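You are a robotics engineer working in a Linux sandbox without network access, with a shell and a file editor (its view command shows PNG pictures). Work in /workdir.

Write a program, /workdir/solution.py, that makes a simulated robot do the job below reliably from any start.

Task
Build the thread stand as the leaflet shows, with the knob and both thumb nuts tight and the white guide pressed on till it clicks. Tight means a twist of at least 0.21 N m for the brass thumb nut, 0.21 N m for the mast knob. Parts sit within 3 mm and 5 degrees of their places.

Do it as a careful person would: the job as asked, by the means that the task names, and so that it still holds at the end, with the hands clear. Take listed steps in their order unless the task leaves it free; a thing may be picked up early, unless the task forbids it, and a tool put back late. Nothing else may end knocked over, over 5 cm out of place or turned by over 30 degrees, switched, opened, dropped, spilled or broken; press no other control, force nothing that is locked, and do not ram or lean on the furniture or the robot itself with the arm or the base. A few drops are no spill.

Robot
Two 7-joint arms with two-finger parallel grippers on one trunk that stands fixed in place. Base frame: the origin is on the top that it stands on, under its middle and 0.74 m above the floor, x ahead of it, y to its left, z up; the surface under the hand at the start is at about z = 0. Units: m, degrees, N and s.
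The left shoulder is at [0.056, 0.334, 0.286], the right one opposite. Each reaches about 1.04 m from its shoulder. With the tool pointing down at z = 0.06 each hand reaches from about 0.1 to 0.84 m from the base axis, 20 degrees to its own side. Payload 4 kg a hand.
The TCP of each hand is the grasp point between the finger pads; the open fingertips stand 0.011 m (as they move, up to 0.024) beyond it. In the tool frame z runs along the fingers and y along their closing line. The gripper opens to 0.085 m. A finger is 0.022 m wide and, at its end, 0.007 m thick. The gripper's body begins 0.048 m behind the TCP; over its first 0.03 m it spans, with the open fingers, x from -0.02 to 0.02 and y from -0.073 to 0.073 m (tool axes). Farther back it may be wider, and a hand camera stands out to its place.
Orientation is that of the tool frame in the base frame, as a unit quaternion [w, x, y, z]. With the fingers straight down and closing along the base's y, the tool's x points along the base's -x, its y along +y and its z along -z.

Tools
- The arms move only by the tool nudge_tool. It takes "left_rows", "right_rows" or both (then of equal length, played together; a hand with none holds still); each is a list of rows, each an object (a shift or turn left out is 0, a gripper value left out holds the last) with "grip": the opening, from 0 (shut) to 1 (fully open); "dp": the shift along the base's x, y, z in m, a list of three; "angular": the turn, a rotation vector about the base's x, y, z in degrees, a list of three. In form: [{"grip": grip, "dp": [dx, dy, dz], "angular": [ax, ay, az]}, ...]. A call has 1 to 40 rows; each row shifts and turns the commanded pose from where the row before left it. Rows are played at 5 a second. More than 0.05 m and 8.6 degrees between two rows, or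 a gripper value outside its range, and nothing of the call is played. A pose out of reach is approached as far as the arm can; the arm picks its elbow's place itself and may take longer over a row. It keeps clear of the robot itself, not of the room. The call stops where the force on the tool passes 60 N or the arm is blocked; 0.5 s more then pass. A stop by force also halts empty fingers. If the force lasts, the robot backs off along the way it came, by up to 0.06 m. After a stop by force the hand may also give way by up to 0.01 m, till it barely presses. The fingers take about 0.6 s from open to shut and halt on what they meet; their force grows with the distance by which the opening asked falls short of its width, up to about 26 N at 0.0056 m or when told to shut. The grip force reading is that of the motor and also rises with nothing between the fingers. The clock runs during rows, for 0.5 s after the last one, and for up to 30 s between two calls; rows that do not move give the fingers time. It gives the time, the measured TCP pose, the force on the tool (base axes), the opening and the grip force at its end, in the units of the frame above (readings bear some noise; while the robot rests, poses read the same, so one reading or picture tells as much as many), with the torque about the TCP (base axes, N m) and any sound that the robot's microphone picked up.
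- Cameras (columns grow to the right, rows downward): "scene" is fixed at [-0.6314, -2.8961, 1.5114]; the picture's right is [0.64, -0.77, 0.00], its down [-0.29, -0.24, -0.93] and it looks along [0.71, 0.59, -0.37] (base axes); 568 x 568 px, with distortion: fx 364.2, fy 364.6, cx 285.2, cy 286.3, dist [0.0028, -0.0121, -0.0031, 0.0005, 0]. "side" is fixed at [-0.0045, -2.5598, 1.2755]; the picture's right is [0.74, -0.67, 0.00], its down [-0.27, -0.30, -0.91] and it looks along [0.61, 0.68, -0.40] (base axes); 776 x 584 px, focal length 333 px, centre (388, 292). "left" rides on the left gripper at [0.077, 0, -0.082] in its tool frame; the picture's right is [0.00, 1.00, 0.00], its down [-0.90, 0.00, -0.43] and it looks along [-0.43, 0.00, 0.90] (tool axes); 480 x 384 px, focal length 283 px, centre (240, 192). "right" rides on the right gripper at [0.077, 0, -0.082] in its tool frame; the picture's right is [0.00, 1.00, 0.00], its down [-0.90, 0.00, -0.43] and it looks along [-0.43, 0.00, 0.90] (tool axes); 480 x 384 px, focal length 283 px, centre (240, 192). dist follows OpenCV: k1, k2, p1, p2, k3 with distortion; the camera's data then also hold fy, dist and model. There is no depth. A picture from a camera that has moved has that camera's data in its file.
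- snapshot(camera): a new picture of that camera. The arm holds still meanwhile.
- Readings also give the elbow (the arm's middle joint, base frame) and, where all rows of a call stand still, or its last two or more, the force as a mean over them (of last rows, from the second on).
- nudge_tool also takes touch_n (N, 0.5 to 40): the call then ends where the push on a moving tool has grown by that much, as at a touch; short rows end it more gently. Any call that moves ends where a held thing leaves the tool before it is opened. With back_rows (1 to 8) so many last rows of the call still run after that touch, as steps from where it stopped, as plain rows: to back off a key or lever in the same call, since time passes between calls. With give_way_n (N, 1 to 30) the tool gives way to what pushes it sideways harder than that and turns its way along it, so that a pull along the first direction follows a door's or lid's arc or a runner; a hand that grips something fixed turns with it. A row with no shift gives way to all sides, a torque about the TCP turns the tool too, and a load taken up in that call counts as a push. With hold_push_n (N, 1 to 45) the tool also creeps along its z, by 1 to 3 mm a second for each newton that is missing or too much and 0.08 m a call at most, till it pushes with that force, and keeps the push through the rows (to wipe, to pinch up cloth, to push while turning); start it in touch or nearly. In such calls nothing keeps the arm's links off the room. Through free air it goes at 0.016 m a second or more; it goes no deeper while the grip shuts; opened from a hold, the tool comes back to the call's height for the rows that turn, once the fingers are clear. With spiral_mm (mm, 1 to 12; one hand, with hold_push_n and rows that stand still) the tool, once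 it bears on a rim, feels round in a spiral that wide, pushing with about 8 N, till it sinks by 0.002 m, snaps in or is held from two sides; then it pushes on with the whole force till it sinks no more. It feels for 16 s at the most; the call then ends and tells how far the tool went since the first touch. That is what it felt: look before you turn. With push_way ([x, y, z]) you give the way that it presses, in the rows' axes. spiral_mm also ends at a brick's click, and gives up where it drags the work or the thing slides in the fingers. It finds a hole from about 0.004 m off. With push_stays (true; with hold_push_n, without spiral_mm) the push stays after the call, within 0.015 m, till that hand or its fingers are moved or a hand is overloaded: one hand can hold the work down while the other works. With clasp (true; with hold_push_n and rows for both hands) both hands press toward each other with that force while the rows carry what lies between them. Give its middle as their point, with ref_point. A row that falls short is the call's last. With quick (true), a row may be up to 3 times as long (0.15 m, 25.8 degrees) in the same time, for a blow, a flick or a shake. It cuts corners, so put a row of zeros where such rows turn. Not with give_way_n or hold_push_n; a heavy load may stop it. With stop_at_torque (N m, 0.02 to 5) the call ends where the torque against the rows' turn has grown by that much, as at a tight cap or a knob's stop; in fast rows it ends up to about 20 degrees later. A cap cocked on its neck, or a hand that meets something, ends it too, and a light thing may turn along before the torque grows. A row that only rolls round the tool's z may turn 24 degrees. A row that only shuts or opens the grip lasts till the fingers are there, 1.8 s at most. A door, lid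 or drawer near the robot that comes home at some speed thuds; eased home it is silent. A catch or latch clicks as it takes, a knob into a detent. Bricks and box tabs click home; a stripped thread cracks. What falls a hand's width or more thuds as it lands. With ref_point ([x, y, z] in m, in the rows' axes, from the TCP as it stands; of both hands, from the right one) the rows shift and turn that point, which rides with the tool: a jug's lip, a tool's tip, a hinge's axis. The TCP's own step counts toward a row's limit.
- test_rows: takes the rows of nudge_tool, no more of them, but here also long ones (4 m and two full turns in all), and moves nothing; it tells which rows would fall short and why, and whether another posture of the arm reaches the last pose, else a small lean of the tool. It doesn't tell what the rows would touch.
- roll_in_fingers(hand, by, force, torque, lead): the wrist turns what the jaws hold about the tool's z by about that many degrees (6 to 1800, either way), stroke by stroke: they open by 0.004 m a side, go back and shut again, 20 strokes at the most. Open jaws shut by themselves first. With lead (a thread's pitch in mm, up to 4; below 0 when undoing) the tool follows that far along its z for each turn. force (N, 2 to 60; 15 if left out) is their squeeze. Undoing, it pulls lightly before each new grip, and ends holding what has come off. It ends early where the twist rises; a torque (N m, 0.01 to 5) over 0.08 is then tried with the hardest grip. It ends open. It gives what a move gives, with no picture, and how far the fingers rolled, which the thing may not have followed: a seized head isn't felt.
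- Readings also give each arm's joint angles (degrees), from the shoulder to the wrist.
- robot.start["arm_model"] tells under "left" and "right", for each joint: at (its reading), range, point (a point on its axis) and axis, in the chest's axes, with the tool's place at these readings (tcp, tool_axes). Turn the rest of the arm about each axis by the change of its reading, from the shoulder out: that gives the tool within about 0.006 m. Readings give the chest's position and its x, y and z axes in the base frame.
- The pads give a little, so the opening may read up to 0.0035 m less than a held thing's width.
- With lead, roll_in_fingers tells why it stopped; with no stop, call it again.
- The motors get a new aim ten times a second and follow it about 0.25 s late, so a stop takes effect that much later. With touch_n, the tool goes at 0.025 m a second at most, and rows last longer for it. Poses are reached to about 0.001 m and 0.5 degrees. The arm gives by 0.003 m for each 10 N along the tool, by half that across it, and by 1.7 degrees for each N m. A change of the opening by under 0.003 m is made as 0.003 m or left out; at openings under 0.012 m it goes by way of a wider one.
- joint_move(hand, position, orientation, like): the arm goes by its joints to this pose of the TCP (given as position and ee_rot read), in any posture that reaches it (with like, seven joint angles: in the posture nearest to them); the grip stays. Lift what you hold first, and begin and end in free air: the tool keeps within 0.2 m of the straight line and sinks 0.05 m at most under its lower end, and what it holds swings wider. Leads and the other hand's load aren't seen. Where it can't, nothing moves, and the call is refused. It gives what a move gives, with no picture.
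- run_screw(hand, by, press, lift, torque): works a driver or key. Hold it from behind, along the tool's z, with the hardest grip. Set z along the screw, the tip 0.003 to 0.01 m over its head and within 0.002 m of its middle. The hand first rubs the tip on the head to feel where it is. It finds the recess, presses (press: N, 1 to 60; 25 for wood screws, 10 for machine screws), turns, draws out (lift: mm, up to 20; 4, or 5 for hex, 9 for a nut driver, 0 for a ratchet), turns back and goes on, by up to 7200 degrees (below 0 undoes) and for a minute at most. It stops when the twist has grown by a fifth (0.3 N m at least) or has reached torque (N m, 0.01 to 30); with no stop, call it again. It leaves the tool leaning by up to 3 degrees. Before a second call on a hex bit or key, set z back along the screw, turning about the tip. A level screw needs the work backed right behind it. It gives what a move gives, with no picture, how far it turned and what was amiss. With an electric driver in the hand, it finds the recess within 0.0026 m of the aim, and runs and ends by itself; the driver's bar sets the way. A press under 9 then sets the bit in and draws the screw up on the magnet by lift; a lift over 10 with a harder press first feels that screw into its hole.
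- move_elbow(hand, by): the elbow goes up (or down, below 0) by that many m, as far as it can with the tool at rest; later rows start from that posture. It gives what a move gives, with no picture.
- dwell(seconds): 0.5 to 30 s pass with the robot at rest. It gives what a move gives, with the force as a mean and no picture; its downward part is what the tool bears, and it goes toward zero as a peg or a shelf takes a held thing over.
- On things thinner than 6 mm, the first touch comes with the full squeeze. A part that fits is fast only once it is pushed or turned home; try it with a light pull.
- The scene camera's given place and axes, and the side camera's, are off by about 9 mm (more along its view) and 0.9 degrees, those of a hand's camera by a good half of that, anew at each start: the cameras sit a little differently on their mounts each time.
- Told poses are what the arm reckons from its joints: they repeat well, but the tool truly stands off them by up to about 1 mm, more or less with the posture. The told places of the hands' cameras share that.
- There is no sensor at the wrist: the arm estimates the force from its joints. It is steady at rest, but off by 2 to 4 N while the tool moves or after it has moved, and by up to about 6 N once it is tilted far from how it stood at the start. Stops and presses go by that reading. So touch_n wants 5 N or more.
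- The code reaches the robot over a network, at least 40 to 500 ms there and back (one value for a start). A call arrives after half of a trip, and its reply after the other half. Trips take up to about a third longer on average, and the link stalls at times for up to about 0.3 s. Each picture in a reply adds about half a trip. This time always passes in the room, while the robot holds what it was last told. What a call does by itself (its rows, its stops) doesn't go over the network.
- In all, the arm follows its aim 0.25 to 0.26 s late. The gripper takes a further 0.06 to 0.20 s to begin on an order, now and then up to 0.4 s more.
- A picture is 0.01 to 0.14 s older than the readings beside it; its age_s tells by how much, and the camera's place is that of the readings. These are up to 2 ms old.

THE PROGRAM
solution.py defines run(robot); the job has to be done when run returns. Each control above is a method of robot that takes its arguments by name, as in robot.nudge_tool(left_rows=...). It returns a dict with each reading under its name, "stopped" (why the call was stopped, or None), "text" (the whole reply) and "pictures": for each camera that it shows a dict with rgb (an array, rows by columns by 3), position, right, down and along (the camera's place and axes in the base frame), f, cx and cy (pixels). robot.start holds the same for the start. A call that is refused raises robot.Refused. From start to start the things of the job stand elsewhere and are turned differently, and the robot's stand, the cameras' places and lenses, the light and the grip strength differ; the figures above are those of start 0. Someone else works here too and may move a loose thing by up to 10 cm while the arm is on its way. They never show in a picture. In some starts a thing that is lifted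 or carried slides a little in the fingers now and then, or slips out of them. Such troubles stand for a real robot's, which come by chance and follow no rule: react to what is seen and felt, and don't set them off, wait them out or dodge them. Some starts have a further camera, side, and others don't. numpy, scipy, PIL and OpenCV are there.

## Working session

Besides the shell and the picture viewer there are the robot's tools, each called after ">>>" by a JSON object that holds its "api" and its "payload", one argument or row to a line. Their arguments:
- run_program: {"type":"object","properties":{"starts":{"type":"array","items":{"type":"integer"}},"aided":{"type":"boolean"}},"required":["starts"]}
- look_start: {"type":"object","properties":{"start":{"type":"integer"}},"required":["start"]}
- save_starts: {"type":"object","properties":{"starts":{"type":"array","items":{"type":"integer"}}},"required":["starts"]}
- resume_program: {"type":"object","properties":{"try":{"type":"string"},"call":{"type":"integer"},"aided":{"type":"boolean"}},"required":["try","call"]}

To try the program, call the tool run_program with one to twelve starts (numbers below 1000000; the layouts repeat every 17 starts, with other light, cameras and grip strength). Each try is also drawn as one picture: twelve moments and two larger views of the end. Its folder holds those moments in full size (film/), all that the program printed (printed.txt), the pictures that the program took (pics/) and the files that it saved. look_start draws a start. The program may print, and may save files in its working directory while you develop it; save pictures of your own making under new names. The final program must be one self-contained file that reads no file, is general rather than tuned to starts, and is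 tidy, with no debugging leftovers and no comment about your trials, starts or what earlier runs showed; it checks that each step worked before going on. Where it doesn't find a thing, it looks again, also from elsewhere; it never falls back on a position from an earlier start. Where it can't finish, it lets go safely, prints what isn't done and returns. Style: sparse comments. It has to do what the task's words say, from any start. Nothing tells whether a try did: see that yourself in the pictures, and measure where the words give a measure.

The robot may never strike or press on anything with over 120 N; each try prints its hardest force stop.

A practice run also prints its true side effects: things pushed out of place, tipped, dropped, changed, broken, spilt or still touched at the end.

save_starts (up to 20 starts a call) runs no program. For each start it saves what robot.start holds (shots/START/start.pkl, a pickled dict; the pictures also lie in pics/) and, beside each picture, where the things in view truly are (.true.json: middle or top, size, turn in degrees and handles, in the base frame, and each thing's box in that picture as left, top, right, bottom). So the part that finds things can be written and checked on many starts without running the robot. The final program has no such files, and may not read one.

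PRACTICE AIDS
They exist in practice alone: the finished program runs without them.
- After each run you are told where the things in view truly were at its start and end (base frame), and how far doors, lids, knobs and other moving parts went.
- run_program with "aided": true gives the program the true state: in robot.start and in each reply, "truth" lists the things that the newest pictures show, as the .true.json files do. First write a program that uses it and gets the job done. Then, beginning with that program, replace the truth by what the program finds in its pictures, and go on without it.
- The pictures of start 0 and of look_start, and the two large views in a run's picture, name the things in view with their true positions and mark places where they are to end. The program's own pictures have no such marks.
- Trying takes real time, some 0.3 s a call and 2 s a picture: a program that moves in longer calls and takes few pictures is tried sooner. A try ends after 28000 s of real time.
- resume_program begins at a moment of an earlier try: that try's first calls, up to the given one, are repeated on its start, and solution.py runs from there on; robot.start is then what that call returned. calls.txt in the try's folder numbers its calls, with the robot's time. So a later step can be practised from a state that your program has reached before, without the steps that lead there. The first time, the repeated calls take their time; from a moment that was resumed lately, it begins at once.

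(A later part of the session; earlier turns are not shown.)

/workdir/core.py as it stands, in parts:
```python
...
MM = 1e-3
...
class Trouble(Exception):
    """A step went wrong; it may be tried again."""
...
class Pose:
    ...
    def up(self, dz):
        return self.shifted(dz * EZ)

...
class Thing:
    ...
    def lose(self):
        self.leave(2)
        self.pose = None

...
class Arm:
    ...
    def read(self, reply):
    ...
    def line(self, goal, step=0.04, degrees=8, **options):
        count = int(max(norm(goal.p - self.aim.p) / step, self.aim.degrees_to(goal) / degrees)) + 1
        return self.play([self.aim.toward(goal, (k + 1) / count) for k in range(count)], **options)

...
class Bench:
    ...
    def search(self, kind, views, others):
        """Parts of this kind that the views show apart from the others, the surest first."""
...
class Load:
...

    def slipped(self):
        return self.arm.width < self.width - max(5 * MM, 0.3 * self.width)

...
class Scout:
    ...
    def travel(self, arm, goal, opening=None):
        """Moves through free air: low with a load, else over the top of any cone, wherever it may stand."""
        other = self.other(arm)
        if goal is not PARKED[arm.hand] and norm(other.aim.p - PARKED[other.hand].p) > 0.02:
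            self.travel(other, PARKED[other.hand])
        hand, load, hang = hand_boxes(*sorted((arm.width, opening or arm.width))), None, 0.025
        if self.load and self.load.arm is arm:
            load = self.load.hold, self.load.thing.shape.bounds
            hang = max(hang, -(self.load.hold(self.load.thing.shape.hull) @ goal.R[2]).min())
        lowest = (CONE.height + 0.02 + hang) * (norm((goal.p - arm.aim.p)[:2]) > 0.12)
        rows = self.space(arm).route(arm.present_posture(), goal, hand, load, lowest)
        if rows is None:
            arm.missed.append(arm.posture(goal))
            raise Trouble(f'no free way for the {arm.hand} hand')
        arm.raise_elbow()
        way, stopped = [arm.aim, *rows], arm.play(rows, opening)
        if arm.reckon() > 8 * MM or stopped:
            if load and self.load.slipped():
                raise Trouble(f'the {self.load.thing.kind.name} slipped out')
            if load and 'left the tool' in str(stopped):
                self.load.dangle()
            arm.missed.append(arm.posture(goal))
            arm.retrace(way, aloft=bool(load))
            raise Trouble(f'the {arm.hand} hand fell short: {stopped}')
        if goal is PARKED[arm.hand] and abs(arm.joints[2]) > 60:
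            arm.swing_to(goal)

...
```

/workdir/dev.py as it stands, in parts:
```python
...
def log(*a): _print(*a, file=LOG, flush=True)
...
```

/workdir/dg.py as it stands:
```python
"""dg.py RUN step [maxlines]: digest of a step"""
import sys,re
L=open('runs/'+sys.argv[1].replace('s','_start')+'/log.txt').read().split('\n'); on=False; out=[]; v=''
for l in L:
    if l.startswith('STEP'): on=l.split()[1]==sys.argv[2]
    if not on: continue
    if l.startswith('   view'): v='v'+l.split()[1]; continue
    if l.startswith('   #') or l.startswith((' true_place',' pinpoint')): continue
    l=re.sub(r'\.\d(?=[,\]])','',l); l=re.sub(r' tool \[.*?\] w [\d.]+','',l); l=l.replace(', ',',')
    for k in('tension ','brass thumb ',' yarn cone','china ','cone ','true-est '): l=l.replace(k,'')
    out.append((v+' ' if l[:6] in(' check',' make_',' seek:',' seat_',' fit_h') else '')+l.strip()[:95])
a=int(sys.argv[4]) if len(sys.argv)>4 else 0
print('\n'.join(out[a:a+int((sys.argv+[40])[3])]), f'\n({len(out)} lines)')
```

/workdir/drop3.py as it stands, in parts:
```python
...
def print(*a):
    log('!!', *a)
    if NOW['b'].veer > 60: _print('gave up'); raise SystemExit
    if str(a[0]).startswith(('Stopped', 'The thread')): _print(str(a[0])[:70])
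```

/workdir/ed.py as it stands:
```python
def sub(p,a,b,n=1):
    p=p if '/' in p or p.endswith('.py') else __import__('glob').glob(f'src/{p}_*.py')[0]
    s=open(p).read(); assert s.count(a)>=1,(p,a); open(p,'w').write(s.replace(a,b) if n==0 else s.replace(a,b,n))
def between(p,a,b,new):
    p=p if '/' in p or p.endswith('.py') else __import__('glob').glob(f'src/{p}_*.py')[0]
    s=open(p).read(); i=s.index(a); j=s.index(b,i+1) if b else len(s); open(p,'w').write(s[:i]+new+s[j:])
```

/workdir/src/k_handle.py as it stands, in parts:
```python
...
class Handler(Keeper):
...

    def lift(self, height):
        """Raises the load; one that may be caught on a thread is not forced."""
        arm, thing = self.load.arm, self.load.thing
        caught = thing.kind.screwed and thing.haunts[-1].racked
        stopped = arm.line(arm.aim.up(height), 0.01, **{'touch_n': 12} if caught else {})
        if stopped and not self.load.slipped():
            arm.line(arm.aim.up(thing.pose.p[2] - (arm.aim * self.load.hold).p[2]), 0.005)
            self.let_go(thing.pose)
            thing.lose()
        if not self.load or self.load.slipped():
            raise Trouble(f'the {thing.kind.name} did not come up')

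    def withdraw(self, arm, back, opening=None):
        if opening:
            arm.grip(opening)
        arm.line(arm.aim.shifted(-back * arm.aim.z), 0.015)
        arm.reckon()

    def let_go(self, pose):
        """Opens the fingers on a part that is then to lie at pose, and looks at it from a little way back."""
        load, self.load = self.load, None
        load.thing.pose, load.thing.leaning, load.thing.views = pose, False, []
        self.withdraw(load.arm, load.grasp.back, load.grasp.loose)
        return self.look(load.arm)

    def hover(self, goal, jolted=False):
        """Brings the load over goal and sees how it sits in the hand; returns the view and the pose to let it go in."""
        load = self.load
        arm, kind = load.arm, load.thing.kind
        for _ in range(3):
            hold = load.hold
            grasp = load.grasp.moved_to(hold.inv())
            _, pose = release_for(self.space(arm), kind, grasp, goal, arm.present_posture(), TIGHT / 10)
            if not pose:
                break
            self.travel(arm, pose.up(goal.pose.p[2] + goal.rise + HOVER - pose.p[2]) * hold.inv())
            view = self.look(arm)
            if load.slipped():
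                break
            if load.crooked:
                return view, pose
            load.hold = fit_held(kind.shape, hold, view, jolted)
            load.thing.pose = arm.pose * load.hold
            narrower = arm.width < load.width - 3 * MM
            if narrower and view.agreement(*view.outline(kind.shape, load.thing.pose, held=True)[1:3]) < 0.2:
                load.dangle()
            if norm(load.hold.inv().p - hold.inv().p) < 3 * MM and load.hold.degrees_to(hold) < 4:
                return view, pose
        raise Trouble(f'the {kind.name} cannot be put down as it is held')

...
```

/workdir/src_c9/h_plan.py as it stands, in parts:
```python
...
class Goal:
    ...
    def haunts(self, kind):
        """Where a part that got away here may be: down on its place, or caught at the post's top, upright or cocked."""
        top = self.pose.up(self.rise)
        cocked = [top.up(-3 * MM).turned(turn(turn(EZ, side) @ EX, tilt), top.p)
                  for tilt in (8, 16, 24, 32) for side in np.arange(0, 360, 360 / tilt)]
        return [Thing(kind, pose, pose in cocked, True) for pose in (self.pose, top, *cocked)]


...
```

>>> {"api": "run_program", "payload": {
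  "starts": [98,99,100,101,102,103,104,105,106,107,108,109]
}}

```text
start 98: the program ran to its end; ended at 1349 s after 480 calls; force stops 0; side effects: none; picture: runs/033_start98/film.png
truly, at the start (base frame, m): cork pad middle [0.358, -0.095, 0.014], turned -167.0 degrees; purple yarn cone middle [0.054, -0.12, 0.023], turned -61.0 degrees; cork pad middle [0.666, 0.529, 0.013], turned 49.0 degrees; tension disc middle [0.606, 0.25, 0.021], turned 45.0 degrees; cone holder middle [0.73, 0.17, 0.032], turned -120.0 degrees; tension disc middle [0.65, 0.293, 0.021], turned 45.0 degrees; tension spring middle [0.691, 0.334, 0.028], turned 45.0 degrees; green mast middle [0.308, -0.159, 0.075], turned 45.0 degrees; orange yarn cone middle [0.737, 0.443, 0.065], turned -179.0 degrees; silver mast middle [0.795, 0.329, 0.079], turned 45.0 degrees; guide arm middle [0.56, 0.076, 0.022], turned 45.0 degrees; mast knob middle [0.555, 0.315, 0.021], turned 45.0 degrees; brass thumb nut middle [0.781, 0.286, 0.016], turned -111.0 degrees; thread stand leaflet middle [0.266, 0.292, 0.133], turned 45.0 degrees
truly, at the end (base frame, m): cork pad middle [0.405, 0.14, 0.028], turned -166.0 degrees; tension disc middle [0.465, 0.081, 0.04], turned 16.0 degrees; purple yarn cone middle [0.406, 0.139, 0.089], turned -56.0 degrees; cork pad middle [0.497, 0.233, 0.028], turned 36.0 degrees; cone holder middle [0.498, 0.233, 0.06], turned -154.0 degrees; tension disc middle [0.558, 0.175, 0.04], turned 35.0 degrees; green mast middle [0.451, 0.187, 0.092], turned 133.0 degrees; orange yarn cone middle [0.498, 0.233, 0.089], turned 101.0 degrees; silver mast middle [0.451, 0.187, 0.206], turned 45.0 degrees; guide arm middle [0.451, 0.187, 0.262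], turned 45.0 degrees; china guide middle [0.511, 0.128, 0.045], turned -40.0 degrees; mast knob middle [0.451, 0.187, 0.279], turned 28.0 degrees; brass thumb nut middle [0.464, 0.081, 0.067], turned 97.0 degrees; brass thumb nut middle [0.557, 0.175, 0.067], turned -111.0 degrees; thread stand leaflet middle [0.266, 0.292, 0.133], turned 45.0 degrees
truly, parts that move: brown carton back bottom flap turns from 90 (shut) to 0 (open) degrees: 0 at the start, 0 to 0 on the way, 0 at the end; brown carton left bottom flap turns from 90 (shut) to 0 (open) degrees: 0 at the start, 0 to 0 on the way, 0 at the end
[328] the purple yarn cone did not come up
[478] The thread stand is built.

start 99: the program ran to its end; ended at 1144 s after 468 calls; force stops 0; side effects: none; picture: runs/033_start99/film.png
truly, at the start (base frame, m): cone holder middle [0.181, -0.148, 0.027], turned -25.0 degrees; cork pad middle [0.382, -0.144, 0.014], turned -88.0 degrees; purple yarn cone middle [0.189, -0.005, 0.065], turned -158.0 degrees; cork pad middle [0.655, 0.031, 0.005], turned -109.0 degrees; tension disc middle [0.606, 0.25, 0.021], turned 45.0 degrees; cone holder middle [0.61, 0.33, 0.036], turned -169.0 degrees; tension disc middle [0.65, 0.293, 0.021], turned 45.0 degrees; tension spring middle [0.691, 0.334, 0.028], turned 45.0 degrees; green mast middle [0.308, -0.159, 0.075], turned 45.0 degrees; orange yarn cone middle [0.88, 0.319, 0.061], turned 137.0 degrees; silver mast middle [0.795, 0.329, 0.079], turned 45.0 degrees; guide arm middle [0.56, 0.076, 0.022], turned 45.0 degrees; china guide middle [0.362, 0.191, 0.018], turned -77.0 degrees; mast knob middle [0.52, 0.323, 0.021], turned 130.0 degrees; brass thumb nut middle [0.733,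 0.45, 0.016], turned 97.0 degrees; thread stand leaflet middle [0.328, 0.356, 0.133], turned 45.0 degrees
truly, at the end (base frame, m): cone holder middle [0.498, 0.233, 0.06], turned -6.0 degrees; cork pad middle [0.498, 0.233, 0.028], turned -61.0 degrees; tension disc middle [0.465, 0.081, 0.035], turned 35.0 degrees; tension disc middle [0.465, 0.08, 0.04], turned 46.0 degrees; purple yarn cone middle [0.406, 0.138, 0.089], turned -128.0 degrees; cork pad middle [0.406, 0.139, 0.028], turned -65.0 degrees; tension disc middle [0.558, 0.174, 0.04], turned 46.0 degrees; green mast middle [0.452, 0.186, 0.092], turned 133.0 degrees; orange yarn cone middle [0.498, 0.232, 0.089], turned 117.0 degrees; silver mast middle [0.452, 0.186, 0.206], turned 45.0 degrees; guide arm middle [0.452, 0.186, 0.262], turned 45.0 degrees; china guide middle [0.512, 0.127, 0.045], turned 36.0 degrees; mast knob middle [0.452, 0.186, 0.279], turned 105.0 degrees; brass thumb nut middle [0.465, 0.08, 0.067], turned -28.0 degrees; brass thumb nut middle [0.558, 0.174, 0.067], turned 53.0 degrees; thread stand leaflet middle [0.328, 0.356, 0.133], turned 45.0 degrees
truly, parts that move: brown carton left bottom flap turns from 90 (shut) to 0 (open) degrees: 0 at the start, 0 to 0 on the way, 0 at the end; brown carton back bottom flap turns from 90 (shut) to 0 (open) degrees: 0 at the start, 0 to 0 on the way, 0 at the end
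[222] the brass thumb nut slipped out
[299] the cone holder did not come up
[466] The thread stand is built.

start 100: the program ran to its end; ended at 1522 s after 529 calls; force stops 0; side effects: none; picture: runs/033_start100/film.png
truly, at the start (base frame, m): cone holder middle [0.262, -0.078, 0.036], turned 48.0 degrees; cork pad middle [0.39, -0.162, 0.014], turned -116.0 degrees; tension disc middle [0.387, -0.04, 0.021], turned 45.0 degrees; tension disc middle [0.343, -0.084, 0.021], turned 45.0 degrees; purple yarn cone middle [0.106, -0.191, 0.056], turned -85.0 degrees; cork pad middle [0.557, -0.132, 0.005], turned -110.0 degrees; tension disc middle [0.606, 0.179, 0.021], turned 45.0 degrees; cone holder middle [0.607, 0.332, 0.036], turned -115.0 degrees; tension disc middle [0.65, 0.223, 0.021], turned 45.0 degrees; tension spring middle [0.691, 0.264, 0.028], turned 45.0 degrees; green mast middle [0.308, -0.23, 0.075], turned 45.0 degrees; orange yarn cone middle [0.809, 0.103, 0.056], turned -38.0 degrees; silver mast middle [0.795, 0.258, 0.079], turned 45.0 degrees; guide arm middle [0.56, 0.006, 0.022], turned 45.0 degrees; china guide middle [0.333, 0.039, 0.018], turned 39.0 degrees; mast knob middle [0.676, 0.124, 0.021], turned 87.0 degrees
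truly, at the end (base frame, m): cone holder middle [0.405, 0.068, 0.06], turned -132.0 degrees; cork pad middle [0.404, 0.068, 0.028], turned -114.0 degrees; tension disc middle [0.464, 0.009, 0.04], turned 47.0 degrees; purple yarn cone middle [0.405, 0.069, 0.089], turned -86.0 degrees; cork pad middle [0.497, 0.161, 0.028], turned -57.0 degrees; cone holder middle [0.498, 0.161, 0.06], turned -104.0 degrees; tension disc middle [0.557, 0.102, 0.04], turned 29.0 degrees; green mast middle [0.451, 0.115, 0.092], turned 42.0 degrees; orange yarn cone middle [0.497, 0.161, 0.089], turned -2.0 degrees; silver mast middle [0.451, 0.115, 0.206], turned 45.0 degrees; guide arm middle [0.451, 0.115, 0.262], turned 45.0 degrees; china guide middle [0.51, 0.055, 0.045], turned -72.0 degrees; mast knob middle [0.451, 0.115, 0.279], turned 75.0 degrees; brass thumb nut middle [0.463, 0.009, 0.067], turned 8.0 degrees; brass thumb nut middle [0.557, 0.102, 0.067], turned 21.0 degrees
truly, parts that move: brown carton left bottom flap turns from 90 (shut) to 0 (open) degrees: 0 at the start, 0 to 0 on the way, 0 at the end; brown carton back bottom flap turns from 90 (shut) to 0 (open) degrees: 0 at the start, 0 to 0 on the way, 0 at the end
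[353] the cone holder slipped out
[527] The thread stand is built.

start 101: the program ran to its end; ended at 1510 s after 602 calls; force stops 1, the hardest at 64 N; side effects: none; picture: runs/033_start101/film.png
truly, at the start (base frame, m): cone holder middle [0.152, -0.173, 0.015], turned 129.0 degrees; cork pad middle [0.423, -0.11, 0.014], turned 109.0 degrees; purple yarn cone middle [0.214, -0.278, 0.024], turned 128.0 degrees; cork pad middle [0.54, -0.079, 0.005], turned -30.0 degrees; tension disc middle [0.606, 0.25, 0.021], turned 45.0 degrees; cone holder middle [0.572, 0.397, 0.036], turned -52.0 degrees; tension disc middle [0.65, 0.293, 0.021], turned 45.0 degrees; tension spring middle [0.691, 0.334, 0.028], turned 45.0 degrees; green mast middle [0.308, -0.159, 0.075], turned 45.0 degrees; orange yarn cone middle [0.699, 0.408, 0.065], turned -42.0 degrees; silver mast middle [0.795, 0.329, 0.079], turned 45.0 degrees; guide arm middle [0.56, 0.076, 0.022], turned 45.0 degrees; china guide middle [0.429, 0.269, 0.018], turned -141.0 degrees; mast knob middle [0.531, 0.301, 0.021], turned -103.0 degrees; brass thumb nut middle [0.83, 0.404, 0.007], turned -110.0 degrees; thread stand leaflet middle [0.268, 0.291, 0.133], turned 44.0 degrees
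truly, at the end (base frame, m): cone holder middle [0.498, 0.232, 0.06], turned -14.0 degrees; tension disc middle [0.465, 0.08, 0.04], turned 16.0 degrees; purple yarn cone middle [0.406, 0.139, 0.089], turned 61.0 degrees; cone holder middle [0.405, 0.139, 0.06], turned -81.0 degrees; tension disc middle [0.558, 0.172, 0.04], turned 15.0 degrees; green mast middle [0.452, 0.185, 0.092], turned 134.0 degrees; orange yarn cone middle [0.498, 0.231, 0.089], turned 59.0 degrees; silver mast middle [0.452, 0.185, 0.206], turned -136.0 degrees; guide arm middle [0.452, 0.185, 0.262], turned 45.0 degrees; china guide middle [0.511, 0.126, 0.045], turned -6.0 degrees; mast knob middle [0.452, 0.185, 0.279], turned -132.0 degrees; brass thumb nut middle [0.465, 0.079, 0.067], turned -157.0 degrees; brass thumb nut middle [0.558, 0.173, 0.067], turned -17.0 degrees; thread stand leaflet middle [0.268, 0.291, 0.133], turned 44.0 degrees
truly, parts that move: brown carton back bottom flap turns from 90 (shut) to 0 (open) degrees: 0 at the start, 0 to 0 on the way, 0 at the end; brown carton left bottom flap turns from 90 (shut) to 0 (open) degrees: 0 at the start, 0 to 0 on the way, 0 at the end
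[224] the silver mast cannot be put down as it is held
[319] the cone holder is not where it was
[435] the left hand fell short: None
[439] the left hand fell short: None
[441] the orange yarn cone slipped out
[600] The thread stand is built.

start 102: the program ran to its end; ended at 1076 s after 451 calls; force stops 0; side effects: none; picture: runs/033_start102/film.png
truly, at the start (base frame, m): cone holder middle [0.194, -0.181, 0.027], turned -156.0 degrees; cork pad middle [0.433, -0.107, 0.014], turned 45.0 degrees; tension disc middle [0.422, -0.005, 0.021], turned 45.0 degrees; tension disc middle [0.378, -0.049, 0.021], turned 45.0 degrees; purple yarn cone middle [0.228, -0.095, 0.065], turned -38.0 degrees; tension spring middle [0.337, -0.09, 0.028], turned 45.0 degrees; cork pad middle [0.809, 0.401, 0.013], turned 61.0 degrees; tension disc middle [0.641, 0.214, 0.021], turned 45.0 degrees; cone holder middle [0.725, 0.427, 0.036], turned -26.0 degrees; tension disc middle [0.685, 0.258, 0.021], turned 45.0 degrees; tension spring middle [0.726, 0.299, 0.028], turned 45.0 degrees; green mast middle [0.343, -0.194, 0.075], turned 45.0 degrees; orange yarn cone middle [0.706, 0.033, 0.056], turned -78.0 degrees; silver mast middle [0.831, 0.293, 0.079], turned 45.0 degrees; guide arm middle [0.595, 0.041, 0.022], turned 45.0 degrees; china guide middle [0.358, 0.01, 0.018], turned 122.0 degrees
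truly, at the end (base frame, m): cone holder middle [0.44, 0.103, 0.06], turned -95.0 degrees; cork pad middle [0.439, 0.104, 0.028], turned 35.0 degrees; tension disc middle [0.499, 0.044, 0.04], turned 54.0 degrees; purple yarn cone middle [0.44, 0.103, 0.089], turned -92.0 degrees; cone holder middle [0.532, 0.197, 0.06], turned -16.0 degrees; tension disc middle [0.592, 0.137, 0.04], turned 16.0 degrees; green mast middle [0.486, 0.15, 0.092], turned 42.0 degrees; orange yarn cone middle [0.533, 0.197, 0.089], turned -28.0 degrees; silver mast middle [0.486, 0.15, 0.206], turned -45.0 degrees; guide arm middle [0.486, 0.15, 0.262], turned 45.0 degrees; china guide middle [0.545, 0.091, 0.045], turned -52.0 degrees; mast knob middle [0.486, 0.15, 0.279], turned -136.0 degrees; brass thumb nut middle [0.499, 0.044, 0.067], turned -69.0 degrees; brass thumb nut middle [0.592, 0.137, 0.067], turned 35.0 degrees
truly, parts that move: brown carton back bottom flap turns from 90 (shut) to 0 (open) degrees: 0 at the start, 0 to 0 on the way, 0 at the end; brown carton left bottom flap turns from 90 (shut) to 0 (open) degrees: 0 at the start, 0 to 0 on the way, 0 at the end
[376] the guide arm slipped out
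[449] The thread stand is built.

start 103: the program ran to its end; ended at 1211 s after 462 calls; force stops 0; side effects: none; picture: runs/033_start103/film.png
truly, at the start (base frame, m): cone holder middle [0.273, -0.265, 0.027], turned -106.0 degrees; tension disc middle [0.422, -0.005, 0.021], turned 45.0 degrees; tension disc middle [0.378, -0.049, 0.021], turned 45.0 degrees; purple yarn cone middle [0.323, -0.004, 0.065], turned -130.0 degrees; tension spring middle [0.337, -0.09, 0.028], turned 45.0 degrees; cork pad middle [0.893, 0.211, 0.005], turned -53.0 degrees; tension disc middle [0.641, 0.214, 0.021], turned 45.0 degrees; cone holder middle [0.568, 0.452, 0.015], turned -114.0 degrees; tension disc middle [0.685, 0.258, 0.021], turned 45.0 degrees; tension spring middle [0.726, 0.299, 0.028], turned 45.0 degrees; green mast middle [0.343, -0.194, 0.075], turned 45.0 degrees; orange yarn cone middle [0.761, 0.482, 0.056], turned -106.0 degrees; silver mast middle [0.831, 0.293, 0.079], turned 45.0 degrees; guide arm middle [0.595, 0.041, 0.022], turned 45.0 degrees; china guide middle [0.491, 0.259, 0.018], turned 97.0 degrees; mast knob middle [0.697, 0.136, 0.021], turned -137.0 degrees
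truly, at the end (base frame, m): cone holder middle [0.533, 0.197, 0.06], turned -65.0 degrees; tension disc middle [0.499, 0.044, 0.04], turned 6.0 degrees; purple yarn cone middle [0.441, 0.103, 0.089], turned -100.0 degrees; cork pad middle [0.534, 0.197, 0.028], turned -12.0 degrees; tension disc middle [0.592, 0.137, 0.035], turned 34.0 degrees; cone holder middle [0.44, 0.104, 0.06], turned -78.0 degrees; tension disc middle [0.592, 0.138, 0.04], turned 14.0 degrees; green mast middle [0.487, 0.15, 0.092], turned 133.0 degrees; orange yarn cone middle [0.534, 0.198, 0.089], turned -175.0 degrees; silver mast middle [0.487, 0.15, 0.206], turned -44.0 degrees; guide arm middle [0.487, 0.15, 0.262], turned 45.0 degrees; china guide middle [0.546, 0.091, 0.045], turned 176.0 degrees; mast knob middle [0.487, 0.15, 0.279], turned -172.0 degrees; brass thumb nut middle [0.499, 0.044, 0.067], turned 158.0 degrees; brass thumb nut middle [0.593, 0.137, 0.067], turned 99.0 degrees; thread stand leaflet middle [0.298, 0.264, 0.133], turned 47.0 degrees
truly, parts that move: brown carton back bottom flap turns from 90 (shut) to 0 (open) degrees: 0 at the start, 0 to 0 on the way, 0 at the end; brown carton left bottom flap turns from 90 (shut) to 0 (open) degrees: 0 at the start, 0 to 0 on the way, 0 at the end
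[460] The thread stand is built.

start 104: the program ran to its end; ended at 1267 s after 482 calls; force stops 0; side effects: none; picture: runs/033_start104/film.png
truly, at the start (base frame, m): cone holder middle [0.276, 0.035, 0.036], turned 1.0 degrees; cork pad middle [0.407, -0.166, 0.014], turned -41.0 degrees; tension disc middle [0.422, -0.005, 0.021], turned 45.0 degrees; tension disc middle [0.378, -0.049, 0.021], turned 45.0 degrees; purple yarn cone middle [0.211, -0.182, 0.06], turned 168.0 degrees; tension spring middle [0.337, -0.09, 0.028], turned 45.0 degrees; cork pad middle [0.614, 0.363, 0.014], turned -142.0 degrees; tension disc middle [0.641, 0.214, 0.021], turned 45.0 degrees; cone holder middle [0.914, 0.259, 0.027], turned 12.0 degrees; tension disc middle [0.685, 0.258, 0.021], turned 45.0 degrees; tension spring middle [0.726, 0.299, 0.028], turned 45.0 degrees; green mast middle [0.343, -0.194, 0.075], turned 45.0 degrees; orange yarn cone middle [0.715, 0.438, 0.065], turned -43.0 degrees; silver mast middle [0.831, 0.293, 0.079], turned 45.0 degrees; guide arm middle [0.595, 0.041, 0.022], turned 45.0 degrees; china guide middle [0.495, 0.271, 0.018], turned 160.0 degrees
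truly, at the end (base frame, m): cone holder middle [0.44, 0.103, 0.06], turned 5.0 degrees; cork pad middle [0.44, 0.103, 0.028], turned -2.0 degrees; tension disc middle [0.5, 0.045, 0.035], turned 46.0 degrees; tension disc middle [0.5, 0.044, 0.04], turned 13.0 degrees; purple yarn cone middle [0.44, 0.103, 0.089], turned -93.0 degrees; cone holder middle [0.533, 0.197, 0.06], turned -28.0 degrees; tension disc middle [0.593, 0.138, 0.04], turned 40.0 degrees; green mast middle [0.487, 0.151, 0.092], turned 133.0 degrees; orange yarn cone middle [0.534, 0.197, 0.089], turned -73.0 degrees; silver mast middle [0.487, 0.151, 0.206], turned 135.0 degrees; guide arm middle [0.487, 0.15, 0.262], turned 45.0 degrees; china guide middle [0.546, 0.091, 0.045], turned -7.0 degrees; mast knob middle [0.487, 0.151, 0.279], turned 24.0 degrees; brass thumb nut middle [0.5, 0.045, 0.067], turned 149.0 degrees; brass thumb nut middle [0.593, 0.138, 0.067], turned -38.0 degrees; thread stand leaflet middle [0.313, 0.286, 0.133], turned 42.0 degrees
truly, parts that move: brown carton back bottom flap turns from 90 (shut) to 0 (open) degrees: 0 at the start, 0 to 0 on the way, 0 at the end; brown carton left bottom flap turns from 90 (shut) to 0 (open) degrees: 0 at the start, 0 to 0 on the way, 0 at the end
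[45] the china guide cannot be put down as it is held
[385] the green mast slipped out
[480] The thread stand is built.

start 105: the program ran to its end; ended at 1193 s after 444 calls; force stops 0; side effects: none; picture: runs/033_start105/film.png
truly, at the start (base frame, m): cone holder middle [0.131, -0.158, 0.027], turned -18.0 degrees; cork pad middle [0.426, -0.179, 0.014], turned -89.0 degrees; tension disc middle [0.387, -0.04, 0.021], turned 45.0 degrees; tension disc middle [0.343, -0.084, 0.021], turned 45.0 degrees; purple yarn cone middle [0.25, -0.005, 0.065], turned 73.0 degrees; cork pad middle [0.709, 0.168, 0.014], turned 45.0 degrees; tension disc middle [0.606, 0.179, 0.021], turned 45.0 degrees; cone holder middle [0.706, 0.381, 0.036], turned -84.0 degrees; tension disc middle [0.65, 0.223, 0.021], turned 45.0 degrees; tension spring middle [0.691, 0.264, 0.028], turned 45.0 degrees; green mast middle [0.308, -0.23, 0.075], turned 45.0 degrees; orange yarn cone middle [0.845, 0.152, 0.056], turned -70.0 degrees; silver mast middle [0.795, 0.258, 0.079], turned 45.0 degrees; guide arm middle [0.56, 0.006, 0.022], turned 45.0 degrees; china guide middle [0.496, -0.076, 0.018], turned -64.0 degrees; mast knob middle [0.677, 0.047, 0.012], turned 66.0 degrees
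truly, at the end (base frame, m): cone holder middle [0.404, 0.068, 0.06], turned 52.0 degrees; tension disc middle [0.463, 0.01, 0.04], turned 15.0 degrees; purple yarn cone middle [0.405, 0.068, 0.089], turned 83.0 degrees; cork pad middle [0.497, 0.161, 0.028], turned 7.0 degrees; tension disc middle [0.556, 0.102, 0.04], turned 22.0 degrees; green mast middle [0.451, 0.115, 0.092], turned 134.0 degrees; orange yarn cone middle [0.497, 0.162, 0.089], turned -101.0 degrees; silver mast middle [0.451, 0.115, 0.206], turned 45.0 degrees; guide arm middle [0.451, 0.115, 0.262], turned 45.0 degrees; china guide middle [0.51, 0.056, 0.045], turned 131.0 degrees; mast knob middle [0.451, 0.115, 0.279], turned 14.0 degrees; brass thumb nut middle [0.463, 0.009, 0.067], turned 51.0 degrees; brass thumb nut middle [0.557, 0.102, 0.067], turned -157.0 degrees; thread stand leaflet middle [0.295, 0.263, 0.133], turned 44.0 degrees
truly, parts that move: brown carton back bottom flap turns from 90 (shut) to 0 (open) degrees: 0 at the start, 0 to 0 on the way, 0 at the end; brown carton left bottom flap turns from 90 (shut) to 0 (open) degrees: 0 at the start, 0 to 0 on the way, 0 at the end
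[261] the cork pad cannot be put down as it is held
[348] the green mast slipped out
[442] The thread stand is built.

start 106: the simulator could not run this start; take another

start 107: the program ran to its end; ended at 1325 s after 501 calls; force stops 0; side effects: none; picture: runs/033_start107/film.png
truly, at the start (base frame, m): cork pad middle [0.239, 0.018, 0.014], turned 59.0 degrees; tension disc middle [0.351, -0.005, 0.021], turned 45.0 degrees; cork pad middle [0.833, 0.332, 0.01], turned 164.0 degrees; tension disc middle [0.571, 0.214, 0.021], turned 45.0 degrees; cone holder middle [0.79, 0.163, 0.027], turned 10.0 degrees; tension disc middle [0.614, 0.258, 0.021], turned 45.0 degrees; tension spring middle [0.655, 0.299, 0.028], turned 45.0 degrees; green mast middle [0.272, -0.194, 0.075], turned 45.0 degrees; orange yarn cone middle [0.693, 0.106, 0.056], turned -59.0 degrees; silver mast middle [0.76, 0.293, 0.079], turned 45.0 degrees; guide arm middle [0.525, 0.041, 0.022], turned 45.0 degrees; china guide middle [0.305, 0.137, 0.018], turned 158.0 degrees; mast knob middle [0.496, 0.274, 0.021], turned -134.0 degrees; thread stand leaflet middle [0.272, 0.299, 0.133], turned 45.0 degrees; thread stand base middle [0.438, 0.127, 0.054], turned 45.0 degrees; thread stand board middle [0.453, 0.113, 0.015], turned 45.0 degrees
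truly, at the end (base frame, m): cone holder middle [0.37, 0.103, 0.06], turned -39.0 degrees; cork pad middle [0.369, 0.103, 0.028], turned 38.0 degrees; tension disc middle [0.428, 0.044, 0.04], turned 16.0 degrees; purple yarn cone middle [0.37, 0.103, 0.089], turned 17.0 degrees; cork pad middle [0.462, 0.197, 0.028], turned 165.0 degrees; cone holder middle [0.463, 0.197, 0.06], turned -42.0 degrees; tension disc middle [0.522, 0.137, 0.04], turned 13.0 degrees; green mast middle [0.416, 0.15, 0.092], turned 44.0 degrees; orange yarn cone middle [0.464, 0.197, 0.089], turned -30.0 degrees; silver mast middle [0.416, 0.15, 0.206], turned -45.0 degrees; guide arm middle [0.416, 0.15, 0.262], turned 45.0 degrees; china guide middle [0.475, 0.091, 0.045], turned 2.0 degrees; mast knob middle [0.416, 0.15, 0.279], turned -76.0 degrees; brass thumb nut middle [0.429, 0.044, 0.067], turned 72.0 degrees; brass thumb nut middle [0.522, 0.138, 0.067], turned -137.0 degrees; thread stand leaflet middle [0.272, 0.299, 0.133], turned 45.0 degrees
truly, parts that move: brown carton back bottom flap turns from 90 (shut) to 0 (open) degrees: 0 at the start, 0 to 0 on the way, 0 at the end; brown carton left bottom flap turns from 90 (shut) to 0 (open) degrees: 0 at the start, 0 to 0 on the way, 0 at the end
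[324] the cone holder is not where it was
[499] The thread stand is built.

start 108: the program ran to its end; ended at 1039 s after 426 calls; force stops 0; side effects: none; picture: runs/033_start108/film.png
truly, at the start (base frame, m): cone holder middle [0.158, -0.186, 0.031], turned 143.0 degrees; cork pad middle [0.395, -0.175, 0.014], turned -167.0 degrees; tension disc middle [0.387, -0.04, 0.021], turned 45.0 degrees; tension disc middle [0.343, -0.084, 0.021], turned 45.0 degrees; purple yarn cone middle [0.215, -0.049, 0.065], turned 113.0 degrees; tension spring middle [0.302, -0.125, 0.028], turned 45.0 degrees; cork pad middle [0.702, 0.008, 0.005], turned -82.0 degrees; tension disc middle [0.606, 0.179, 0.021], turned 45.0 degrees; cone holder middle [0.877, 0.241, 0.031], turned 169.0 degrees; tension disc middle [0.65, 0.223, 0.021], turned 45.0 degrees; tension spring middle [0.691, 0.264, 0.028], turned 45.0 degrees; green mast middle [0.308, -0.23, 0.075], turned 45.0 degrees; orange yarn cone middle [0.626, 0.369, 0.065], turned -174.0 degrees; silver mast middle [0.795, 0.258, 0.079], turned 45.0 degrees; guide arm middle [0.56, 0.006, 0.022], turned 45.0 degrees; china guide middle [0.463, -0.111, 0.018], turned -177.0 degrees
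truly, at the end (base frame, m): cone holder middle [0.405, 0.067, 0.06], turned -141.0 degrees; tension disc middle [0.464, 0.008, 0.04], turned 18.0 degrees; purple yarn cone middle [0.405, 0.067, 0.089], turned 63.0 degrees; tension disc middle [0.557, 0.101, 0.035], turned 28.0 degrees; tension disc middle [0.557, 0.101, 0.04], turned 19.0 degrees; green mast middle [0.451, 0.114, 0.092], turned 133.0 degrees; orange yarn cone middle [0.498, 0.16, 0.089], turned -174.0 degrees; silver mast middle [0.451, 0.114, 0.206], turned 46.0 degrees; guide arm middle [0.451, 0.114, 0.262], turned 45.0 degrees; china guide middle [0.51, 0.055, 0.045], turned 163.0 degrees; mast knob middle [0.451, 0.114, 0.279], turned 25.0 degrees; brass thumb nut middle [0.464, 0.008, 0.067], turned -144.0 degrees; brass thumb nut middle [0.557, 0.101, 0.067], turned -37.0 degrees; thread stand leaflet middle [0.303, 0.276, 0.133], turned 45.0 degrees
truly, parts that move: brown carton back bottom flap turns from 90 (shut) to 0 (open) degrees: 0 at the start, 0 to 0 on the way, 0 at the end; brown carton left bottom flap turns from 90 (shut) to 0 (open) degrees: 0 at the start, 0 to 0 on the way, 0 at the end
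[424] The thread stand is built.

start 109: the simulator could not run this start; take another
```

```bash
cd /workdir; awk '/^STEP 14/,/^STEP 15/' runs/033_start101/log.txt | cut -c1-165 | head -60
```

```text
STEP 14 orange yarn cone after call 424 t1059.1 cpu 178
   #425 t1065.7 r27 [-478.2, -345.0, 291.1] F[2.4, -0.1, -0.6] w57.3 J3,7 -4,0 e0.70  
   #426 t1068.0 l8 [321.2, 24.2, 201.8] F[-1.2, -2.0, 1.5] w84.9 J3,7 -19,-0 e0.56  
   view 112 #427 look_at
 check: True orange yarn cone [333.2, 13.9, 56.1] t0 s0.76 
 plan: left cost 3 tilt 0 tool [0.0, 0.0, 77.7] w 48.0 to [66.0, 32.0, 23.8] 
   #428 t1070.7 l2 [332.9, 14.2, 155.2] F[-0.7, 0.7, 2.3] w62.0 J3,7 -18,-0 e0.53  
   view 113 #429 take
 pinpoint: [0.3, -0.0, -0.0] 0.1deg like 0.73 
   #430 t1074.5 l12 [333.2, 13.7, 78.2] F[-0.4, 0.0, 1.9] w62.0 J3,7 -17,-1 e0.51 {'touch_n': 9} 
   #431 t1076.1 l1 [333.4, 14.0, 78.5] F[-0.3, 0.0, 1.9] w47.1 J3,7 -17,-1 e0.51  
   #432 t1077.7 l4 [333.3, 13.2, 110.0] F[-0.1, -0.9, 1.0] w41.2 J3,7 -17,-0 e0.52  
   #433 t1080.6 l11 [74.9, 30.3, 195.0] F[11.0, 6.8, 16.9] w40.9 J3,7 -37,28 e0.66  
   #434 t1081.3 l1 [67.5, 28.7, 195.7] F[10.2, 7.8, 42.1] w40.9 J3,7 -38,29 e0.66  
   #435 t1082.5 l3 [64.4, 27.0, 192.8] F[1.1, 0.8, 0.4] w43.7 J3,7 -37,29 e0.65  {'stopped': 'row 3 (: the force on the tool passed its limit at 64 N (the readin', '
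!! the left hand fell short: None
   #436 t1083.5 l2 [64.8, 27.6, 211.7] F[-1.3, -1.1, -1.0] w43.7 J3,7 -38,30 e0.66  {'stops so far': '1, the hardest at 64 N'}
   #437 t1086.6 l8 [243.8, 57.4, 113.2] F[1.0, -2.6, 16.8] w41.2 J3,7 -24,20 e0.59  {'stops so far': '1, the hardest at 64 N'}
   #438 t1087.4 l1 [246.8, 59.6, 111.2] F[1.8, 3.2, 29.0] w40.9 J3,7 -23,20 e0.59  {'stops so far': '1, the hardest at 64 N'}
   #439 t1090.6 l10 [56.9, 29.6, 193.9] F[4.9, 2.0, 0.7] w39.7 J3,7 -37,29 e0.65  {'stops so far': '1, the hardest at 64 N'}
!! the left hand fell short: None
   #440 t1092.3 l2 [53.7, 30.8, 211.3] F[-0.3, -0.5, -0.2] w34.7 J3,7 -37,30 e0.66  {'stops so far': '1, the hardest at 64 N'}
   #441 t1094.3 l12 [-1.2, -79.9, 165.5] F[-0.7, -0.6, 0.0] w0.0 J3,7 -35,16 e0.61  {'stopped': 'row 5 (: the held thing left the tool; the commanded pose is now th'
!! the orange yarn cone slipped out
   #442 t1095.6 l1 [-1.3, -79.9, 165.5] F[-0.6, -1.2, 0.1] w62.0 J3,7 -35,17 e0.61  {'stops so far': '1, the hardest at 64 N'}
   #443 t1096.8 l3 [-1.0, -80.6, 195.9] F[-1.9, 0.4, -0.3] w62.0 J3,7 -35,18 e0.62  {'stops so far': '1, the hardest at 64 N'}
   #444 t1098.0 l2 [-2.2, -8.0, 236.7] F[0.2, -1.5, -0.4] w85.3 J3,7 -38,22 e0.66  {'stops so far': '1, the hardest at 64 N'}
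   view 114 #445 look_at
 follow_base: [0.0, 0.0, 0.0] 0.0 
   #446 t1099.1 l2 [-1.3, -87.9, 226.6] F[-1.5, 0.0, 1.0] w85.3 J3,7 -31,5 e0.63  {'stops so far': '1, the hardest at 64 N'}
   view 115 #447 look_at
 seek: orange yarn cone [27.8, -18.4, 74.5] t15 s0.54 
   #448 t1100.9 l3 [28.3, -3.1, 223.5] F[-0.3, -0.9, 0.1] w85.3 J3,7 -33,12 e0.66  {'stops so far': '1, the hardest at 64 N'}
   view 116 #449 look_at
 watch: ['purple yarn cone [-66.0, 32.0, 79.8] t0 s0.79', 'orange yarn cone [27.8, -18.4, 74.5] t15 s0.54'] 
 check: False orange yarn cone [22.9, -7.7, 37.3] t95 s0.53 
   #450 t1104.8 l13 [-0.3, -7.7, 183.6] F[0.5, -2.6, 0.7] w85.3 J3,7 -48,70 e0.64  {'stops so far': '1, the hardest at 64 N'}
   view 117 #451 look_at
 check: False orange yarn cone [38.5, -17.0, 37.3] t95 s0.50 
   #452 t1113.7 l39 [38.9, 6.9, 185.6] F[1.0, -1.1, 0.4] w85.3 J3,7 6,-134 e0.68  {'stops so far': '1, the hardest at 64 N'}
   view 118 #453 look_at
 check: False orange yarn cone LOST 
   #454 t1119.8 l24 [38.4, -43.2, 189.0] F[-1.1, -0.3, 1.2] w85.3 J3,7 -30,7 e0.59  {'stops so far': '1, the hardest at 64 N'}
   view 119 #455 look_at
   #456 t1124.0 l16 [61.9, -3.9, 189.2] F[0.7, -0.1, 1.3] w85.3 J3,7 -9,-77 e0.65  {'stops so far': '1, the hardest at 64 N'}
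   view 120 #457 look_at
   #458 t1131.6 l34 [16.2, -4.1, 188.7] F[0.2, -2.1, 0.3] w85.3 J3,7 -60,98 e0.65  {'stops so far': '1, the hardest at 64 N'}
   view 121 #459 look_at
 make_out: True at [38.5, -17.0, 37.3] orange yarn cone [25.5, -19.9, 66.8] t74 s0.51 (5s)
 plan: right cost 51 tilt 15 tool [-3.1, 0.0, 91.7] w 45.4 to [66.0, 32.0, 23.8] (4s)
   #460 t1146.0 l27 [286.9, 304.3, 330.9] F[0.8, -3.0, 0.0] w85.3 J3,7 -17,-3 e0.67  {'stops so far': '1, the hardest at 64 N'}
   #461 t1150.1 r17 [-13.4, -101.1, 108.7] F[-0.6, 0.8, 1.1] w60.5 J3,7 -10,-94 e0.48  {'stops so far': '1, the hardest at 64 N'}
   view 122 #462 take
 pinpoint: [0.2, -0.1, 0.6] 0.7deg like 0.33 
   #463 t1153.3 r12 [8.4, -49.5, 80.0] F[0.2, 1.1, 0.6] w60.5 J3,7 -11,-93 e0.46 {'touch_n': 9} {'stops so far': '1, the hardest at 64 N'}
   #464 t1154.8 r1 [8.4, -49.6, 80.5] F[-0.4, 0.6, 0.3] w45.0 J3,7 -11,-93 e0.46  {'stops so far': '1, the hardest at 64 N'}
   #465 t1156.2 r4 [8.9, -49.9, 110.7] F[-0.3, 0.5, -2.1] w45.0 J3,7 -11,-96 e0.48  {'stops so far': '1, the hardest at 64 N'}
   #466 t1161.5 r22 [63.1, 32.2, 196.3] F[1.1, 0.2, -0.9] w45.0 J3,7 -2,-27 e0.56  {'stops so far': '1, the hardest at 64 N'}
   view 123 #467 hover
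 fit_held: [-0.1, 0.1, -0.1] [-0.2, 0.8, -0.0] e0.44  
```

```bash
cd /workdir; cat > t84.py <<'E'
import re,glob
for f in sorted(glob.glob('runs/0[23][1389]_*/log.txt')):
    if f[5:8] not in('021','028','029','033'): continue
    L=open(f).read().split('\n'); step=''
    for i,l in enumerate(L):
        if l.startswith('STEP'): step=l.split()[1]
        if l.startswith(' check:') or l.startswith(' make_out'): name=re.search(r'(?:True|False) (?:at \[.*?\] )?([a-z ]+)',l).group(1)
        if l.startswith(' plan') and 'cost' in l: plan=re.search(r'tilt.*? w',l).group(0)
        if l.startswith(' pinpoint'):
            W=[];end=''
            for m in L[i+2:i+12]:
                if m.startswith('   #'): W.append(float(re.search(r' w([\d.-]+) ',m).group(1)))
                elif m.startswith('   view'): continue
                else: end=m; break
            if len(W)>1 and any(W[0]-w>1.5 and w>.5 for w in W[1:]) or end.startswith(' fit_held') and max(abs(float(x)) for x in re.search(r'\[(.*?)\]',end).group(1).split(','))>4.5: print(f[5:-8],step,name,plan,W,end[:60])
E
python3 t84.py; python3 dg.py 033s101 8 24;  python3 dg.py 033s104 0 16; python3 dg.py 033s105 9 16
```

```text
021_start35 14 orange yarn cone  tilt 15 tool [-3.0, 0.0, 77.3] w [45.1, 45.1, 45.1]  fit_held: [-1.4, 0.2, 7.1] [0.1, 0.6, 0.1] e0.73  
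021_start39 15 green mast  tilt 0 tool [0.0, 0.0, 124.4] w [17.9, 8.7] !! the green mast did not come up
021_start47 13 purple yarn cone  tilt 60 tool [-16.5, 0.0, 83.7] w [45.1, 45.1, 44.4]  fit_held: [-6.1, -0.2, 3.5] [0.0, 3.5, -0.4] e0.78  
021_start50 12 cone holder  tilt 60 tool [-20.5, 0.0, 31.7] w [32.8, 32.8, 29.5]  fit_held: [-0.1, 0.1, 6.8] [-0.3, -2.7, -0.3] e0.66  
028_start82 14 orange yarn cone  tilt 45 tool [8.6, 0.0, 88.6] w [46.4, 46.4, 44.4]  fit_held: [0.5, 0.1, 0.5] [-0.3, 0.5, 0.1] e0.70  
028_start86 14 orange yarn cone  tilt 15 tool [3.0, 0.0, 77.3] w [46.3, 46.3, 46.3]  fit_held: [2.0, -0.1, 7.4] [-0.1, 0.9, 0.1] e0.75  
029_start91 14 orange yarn cone  tilt 0 tool [0.0, 0.0, 77.7] w [46.1, 46.1, 33.7, 32.4, 32.0] !! the left hand fell short: stopped in row 5 (left hand): t
029_start95 14 orange yarn cone  tilt 0 tool [0.0, 0.0, 77.7] w [48.0, 48.0, 41.9]  fit_held: [-0.1, 0.1, -1.1] [0.1, 7.9, -0.0] e0.13  
033_start100 14 orange yarn cone  tilt 15 tool [-8.9, 0.0, 79.9] w [47.3, 42.9, 42.9]  fit_held: [0.0, -0.0, 11.1] [0.2, -2.3, 0.1] e0.65  
033_start101 8 silver mast  tilt 45 tool [12.3, 0.0, 116.3] w [18.0, 18.0, 11.2] !! the silver mast cannot be put down as it is held
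033_start101 14 orange yarn cone  tilt 0 tool [0.0, 0.0, 77.7] w [47.1, 41.2, 40.9, 40.9, 43.7] !! the left hand fell short: None
033_start105 10 cork pad  tilt 0 tool [0.0, 0.0, 21.0] w [56.0, 56.0, 56.0]  fit_held: [-0.2, -0.0, -6.1] [-0.0, 0.4, 0.0] e0.77  
033_start99 8 brass thumb nut  tilt 0 tool [0.0, 0.0, 29.4] w [26.8, 26.8, 26.8]  fit_held: [0.0, 0.1, 5.9] [-0.1, -2.3, -0.0] e0.79  
033_start99 11 cone holder  tilt 0 tool [0.0, 0.0, 66.3] w [20.0, 10.3] !! the cone holder did not come up
STEP 8 nut after call 212 t498.1 cpu 80
v58 check: True nut [422,-80,-2] t0 s0.94
plan: none (14s)
plan: left cost 68 tilt 30 to [-160,-100,0] (3s)
plan: left cost 70 tilt 30 to [-160,-100,0] (3s)
plan: left cost 77 tilt 45 to [269,-120,9] (3s)
v59 check: True silver mast [346,-110,70] t1 s0.00R
plan: left cost 77 tilt 45 to [269,-120,9] (2s)
!! the silver mast cannot be put down as it is held
follow_base: [0,0,0] 0.0
v63 check: True nut [422,-80,-2] t0 s0.95
plan: left cost 68 tilt 30 to [-160,-100,0] (3s)
v65 fit_held: [0,0,0] [-0,-2,-0] e0.79
lower: left -0.1 of 0,off [0,0]
v66 check: True nut [-158,-100,7] t1 s0.91
v67 check: True nut [-158,-100,6] t1 s0.90
plan: left cost 27 tilt 0 to [66,-52,50]
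v69 fit_held: [0,0,0] [-0,-2,-0] e0.61
lower: left 5.4 of 7,off [0,-0]
tighten: False turned 1829 range -130 130
tighten: True turned 2269 range -130 130
v70 seat_in: 0.37 -1.1 
(22 lines)
STEP 0 guide after call 37 t78.6 cpu 20
v16 check: True guide [91,112,9] t90 s0.71
plan: right cost 115 tilt 60 to [-0,-52,24] (5s)
!! the guide cannot be put down as it is held
v18 fit_held: [0,0,0] [-0,-1,-0] e0.46
lower: left -0.8 of 0,off [-0,-0]
v19 check: True guide [-159,-120,8] t90 s0.86
follow_base: [0,0,0] 0.0
v21 check: True guide [-159,-120,8] t89 s0.87
plan: right cost 114 tilt 60 to [-160,-120,0] (2s)
v23 fit_held: [-0,-0,-0] [0,1,0] e0.73
lower: left 0.4 of 0,off [-0,-0]
v24 check: True guide [-160,-120,11] t1 s0.75
v25 check: True guide [-160,-120,11] t0 s0.78
plan: right cost 24 tilt 0 to [-0,-52,24]
v27 fit_held: [-0,0,-0] [0,-0,0] e0.47 
(18 lines)
STEP 9 cork pad after call 237 t666.8 cpu 66
v55 check: True cork pad [-225,-158,5] t1 s0.89
plan: right cost 50 tilt 0 to [-66,32,13] (11s)
v57 fit_held: [0,0,0] [-0,0,0] e0.70
lower: left 0.1 of 63,off [-0,0]
v58 seat_in: 0.41 0.2 
(6 lines)
```

```bash
cd /workdir; python3 - <<'E'
from ed import *
sub('i','''    def slipped(self):
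''','''    def slid(self):
        return self.arm.width < self.width - 3 * MM

    def slipped(self):
''')
sub('i',"if load and 'left the tool' in str(stopped):","if load and (self.load.slid() or 'left the tool' in str(stopped)):")
sub('k','''            narrower = arm.width < load.width - 3 * MM
            if narrower and view''','''            if load.slid() and view''')
between('k',"    def lift(self, height):","    def withdraw",'''    def lift(self, height):
        """Raises the load; one that is caught on a thread or slides in the fingers is put back."""
        load = self.load
        arm, thing, start = load.arm, load.thing, load.arm.aim
        caught = thing.kind.screwed and thing.haunts[-1].racked
        stopped = arm.line(start.up(height), 0.01, **{'touch_n': 12} if caught else {})
        if stopped or load.slid():
            if not load.slipped():
                arm.line(start, 0.004, **{} if caught else {'touch_n': 7})
                self.let_go(thing.pose)
                thing.lose()
            raise Trouble(f'the {thing.kind.name} did not come up')

''')
E
sed -n '/def lift/,/def withdraw/p' src_c12/k_handle.py; grep -n "slipped out\|did not come up" -B4 runs/033_start{98,102,104,105}/log.txt | cut -d/ -f2- | cut -c1-150 | sed 's/log.txt.[0-9]*.//; s/033_start//; s/J3,7.*e0...//' 
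```

```text
    def lift(self, height):
        """Raises the load; one that may be caught on a thread is not forced."""
        arm, thing = self.load.arm, self.load.thing
        caught = thing.kind.screwed and thing.haunts[-1].racked
        stopped = arm.line(arm.aim.up(height), 0.01, **{'touch_n': 12} if caught else {})
        if stopped and not self.load.slipped():
            arm.line(arm.aim.up(thing.pose.p[2] - (arm.aim * self.load.hold).p[2]), 0.005)
            self.let_go(thing.pose)
            thing.lose()
        if not self.load or self.load.slipped():
            raise Trouble(f'the {thing.kind.name} did not come up')

    def withdraw(self, arm, back, opening=None):
98/ pinpoint: [0.2, -0.3, 0.5] 0.4deg like 0.75 
98/   #326 t938.3 l12 [-504.9, 94.3, 29.5] F[0.0, -1.5, 1.0] w61.5  {'touch_n': 9} 
98/   #327 t940.3 l1 [-504.6, 94.1, 29.4] F[-0.2, -1.2, 0.7] w48.0   
98/   #328 t942.3 l3 [-505.1, 91.2, 64.1] F[1.3, -1.7, 6.5] w0.0   {'stopped': 'row 3 (: the held thing left the
98/!! the purple yarn cone did not come up
--
102/   #373 t858.2 l12 [-1.2, -121.2, 34.1] F[0.6, 0.6, -0.1] w35.7  {'touch_n': 9} 
102/   #374 t859.3 l1 [-1.4, -121.1, 33.7] F[0.3, 0.9, -0.5] w22.0   
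102/   #375 t860.7 l4 [-1.4, -121.3, 64.9] F[0.5, 2.1, -1.0] w22.0   
102/   #376 t862.2 l12 [0.5, -105.4, 166.5] F[-0.4, 0.7, -0.5] w0.0   {'stopped': 'row 4 (: the held thing left t
102/!! the guide arm slipped out
--
104/   #382 t994.6 r12 [-345.1, -110.3, 124.4] F[0.5, 0.7, 1.7] w32.5  {'touch_n': 9} 
104/   #383 t995.8 r1 [-345.1, -110.3, 124.4] F[0.5, 0.6, 1.8] w18.0   
104/   #384 t997.3 r4 [-344.6, -110.3, 155.1] F[-0.5, -0.4, -1.4] w18.0   
104/   #385 t1001.1 r18 [-30.1, -2.7, 256.0] F[0.1, -0.4, 1.4] w0.0   {'stopped': 'row 14 : the held thing left 
104/!! the green mast slipped out
--
105/   #345 t926.7 r12 [-345.3, -110.4, 125.0] F[-2.6, 0.1, 2.1] w31.6  {'touch_n': 9} 
105/   #346 t927.8 r1 [-345.6, -110.4, 124.7] F[-2.6, 0.0, 2.3] w18.0   
105/   #347 t929.4 r4 [-345.1, -109.9, 155.0] F[-2.6, 0.5, -0.5] w18.0   
105/   #348 t931.3 r17 [-212.6, -99.4, 157.3] F[-1.9, 1.1, 3.1] w0.0   {'stopped': 'row 5 (: the held thing left
105/!! the green mast slipped out
```

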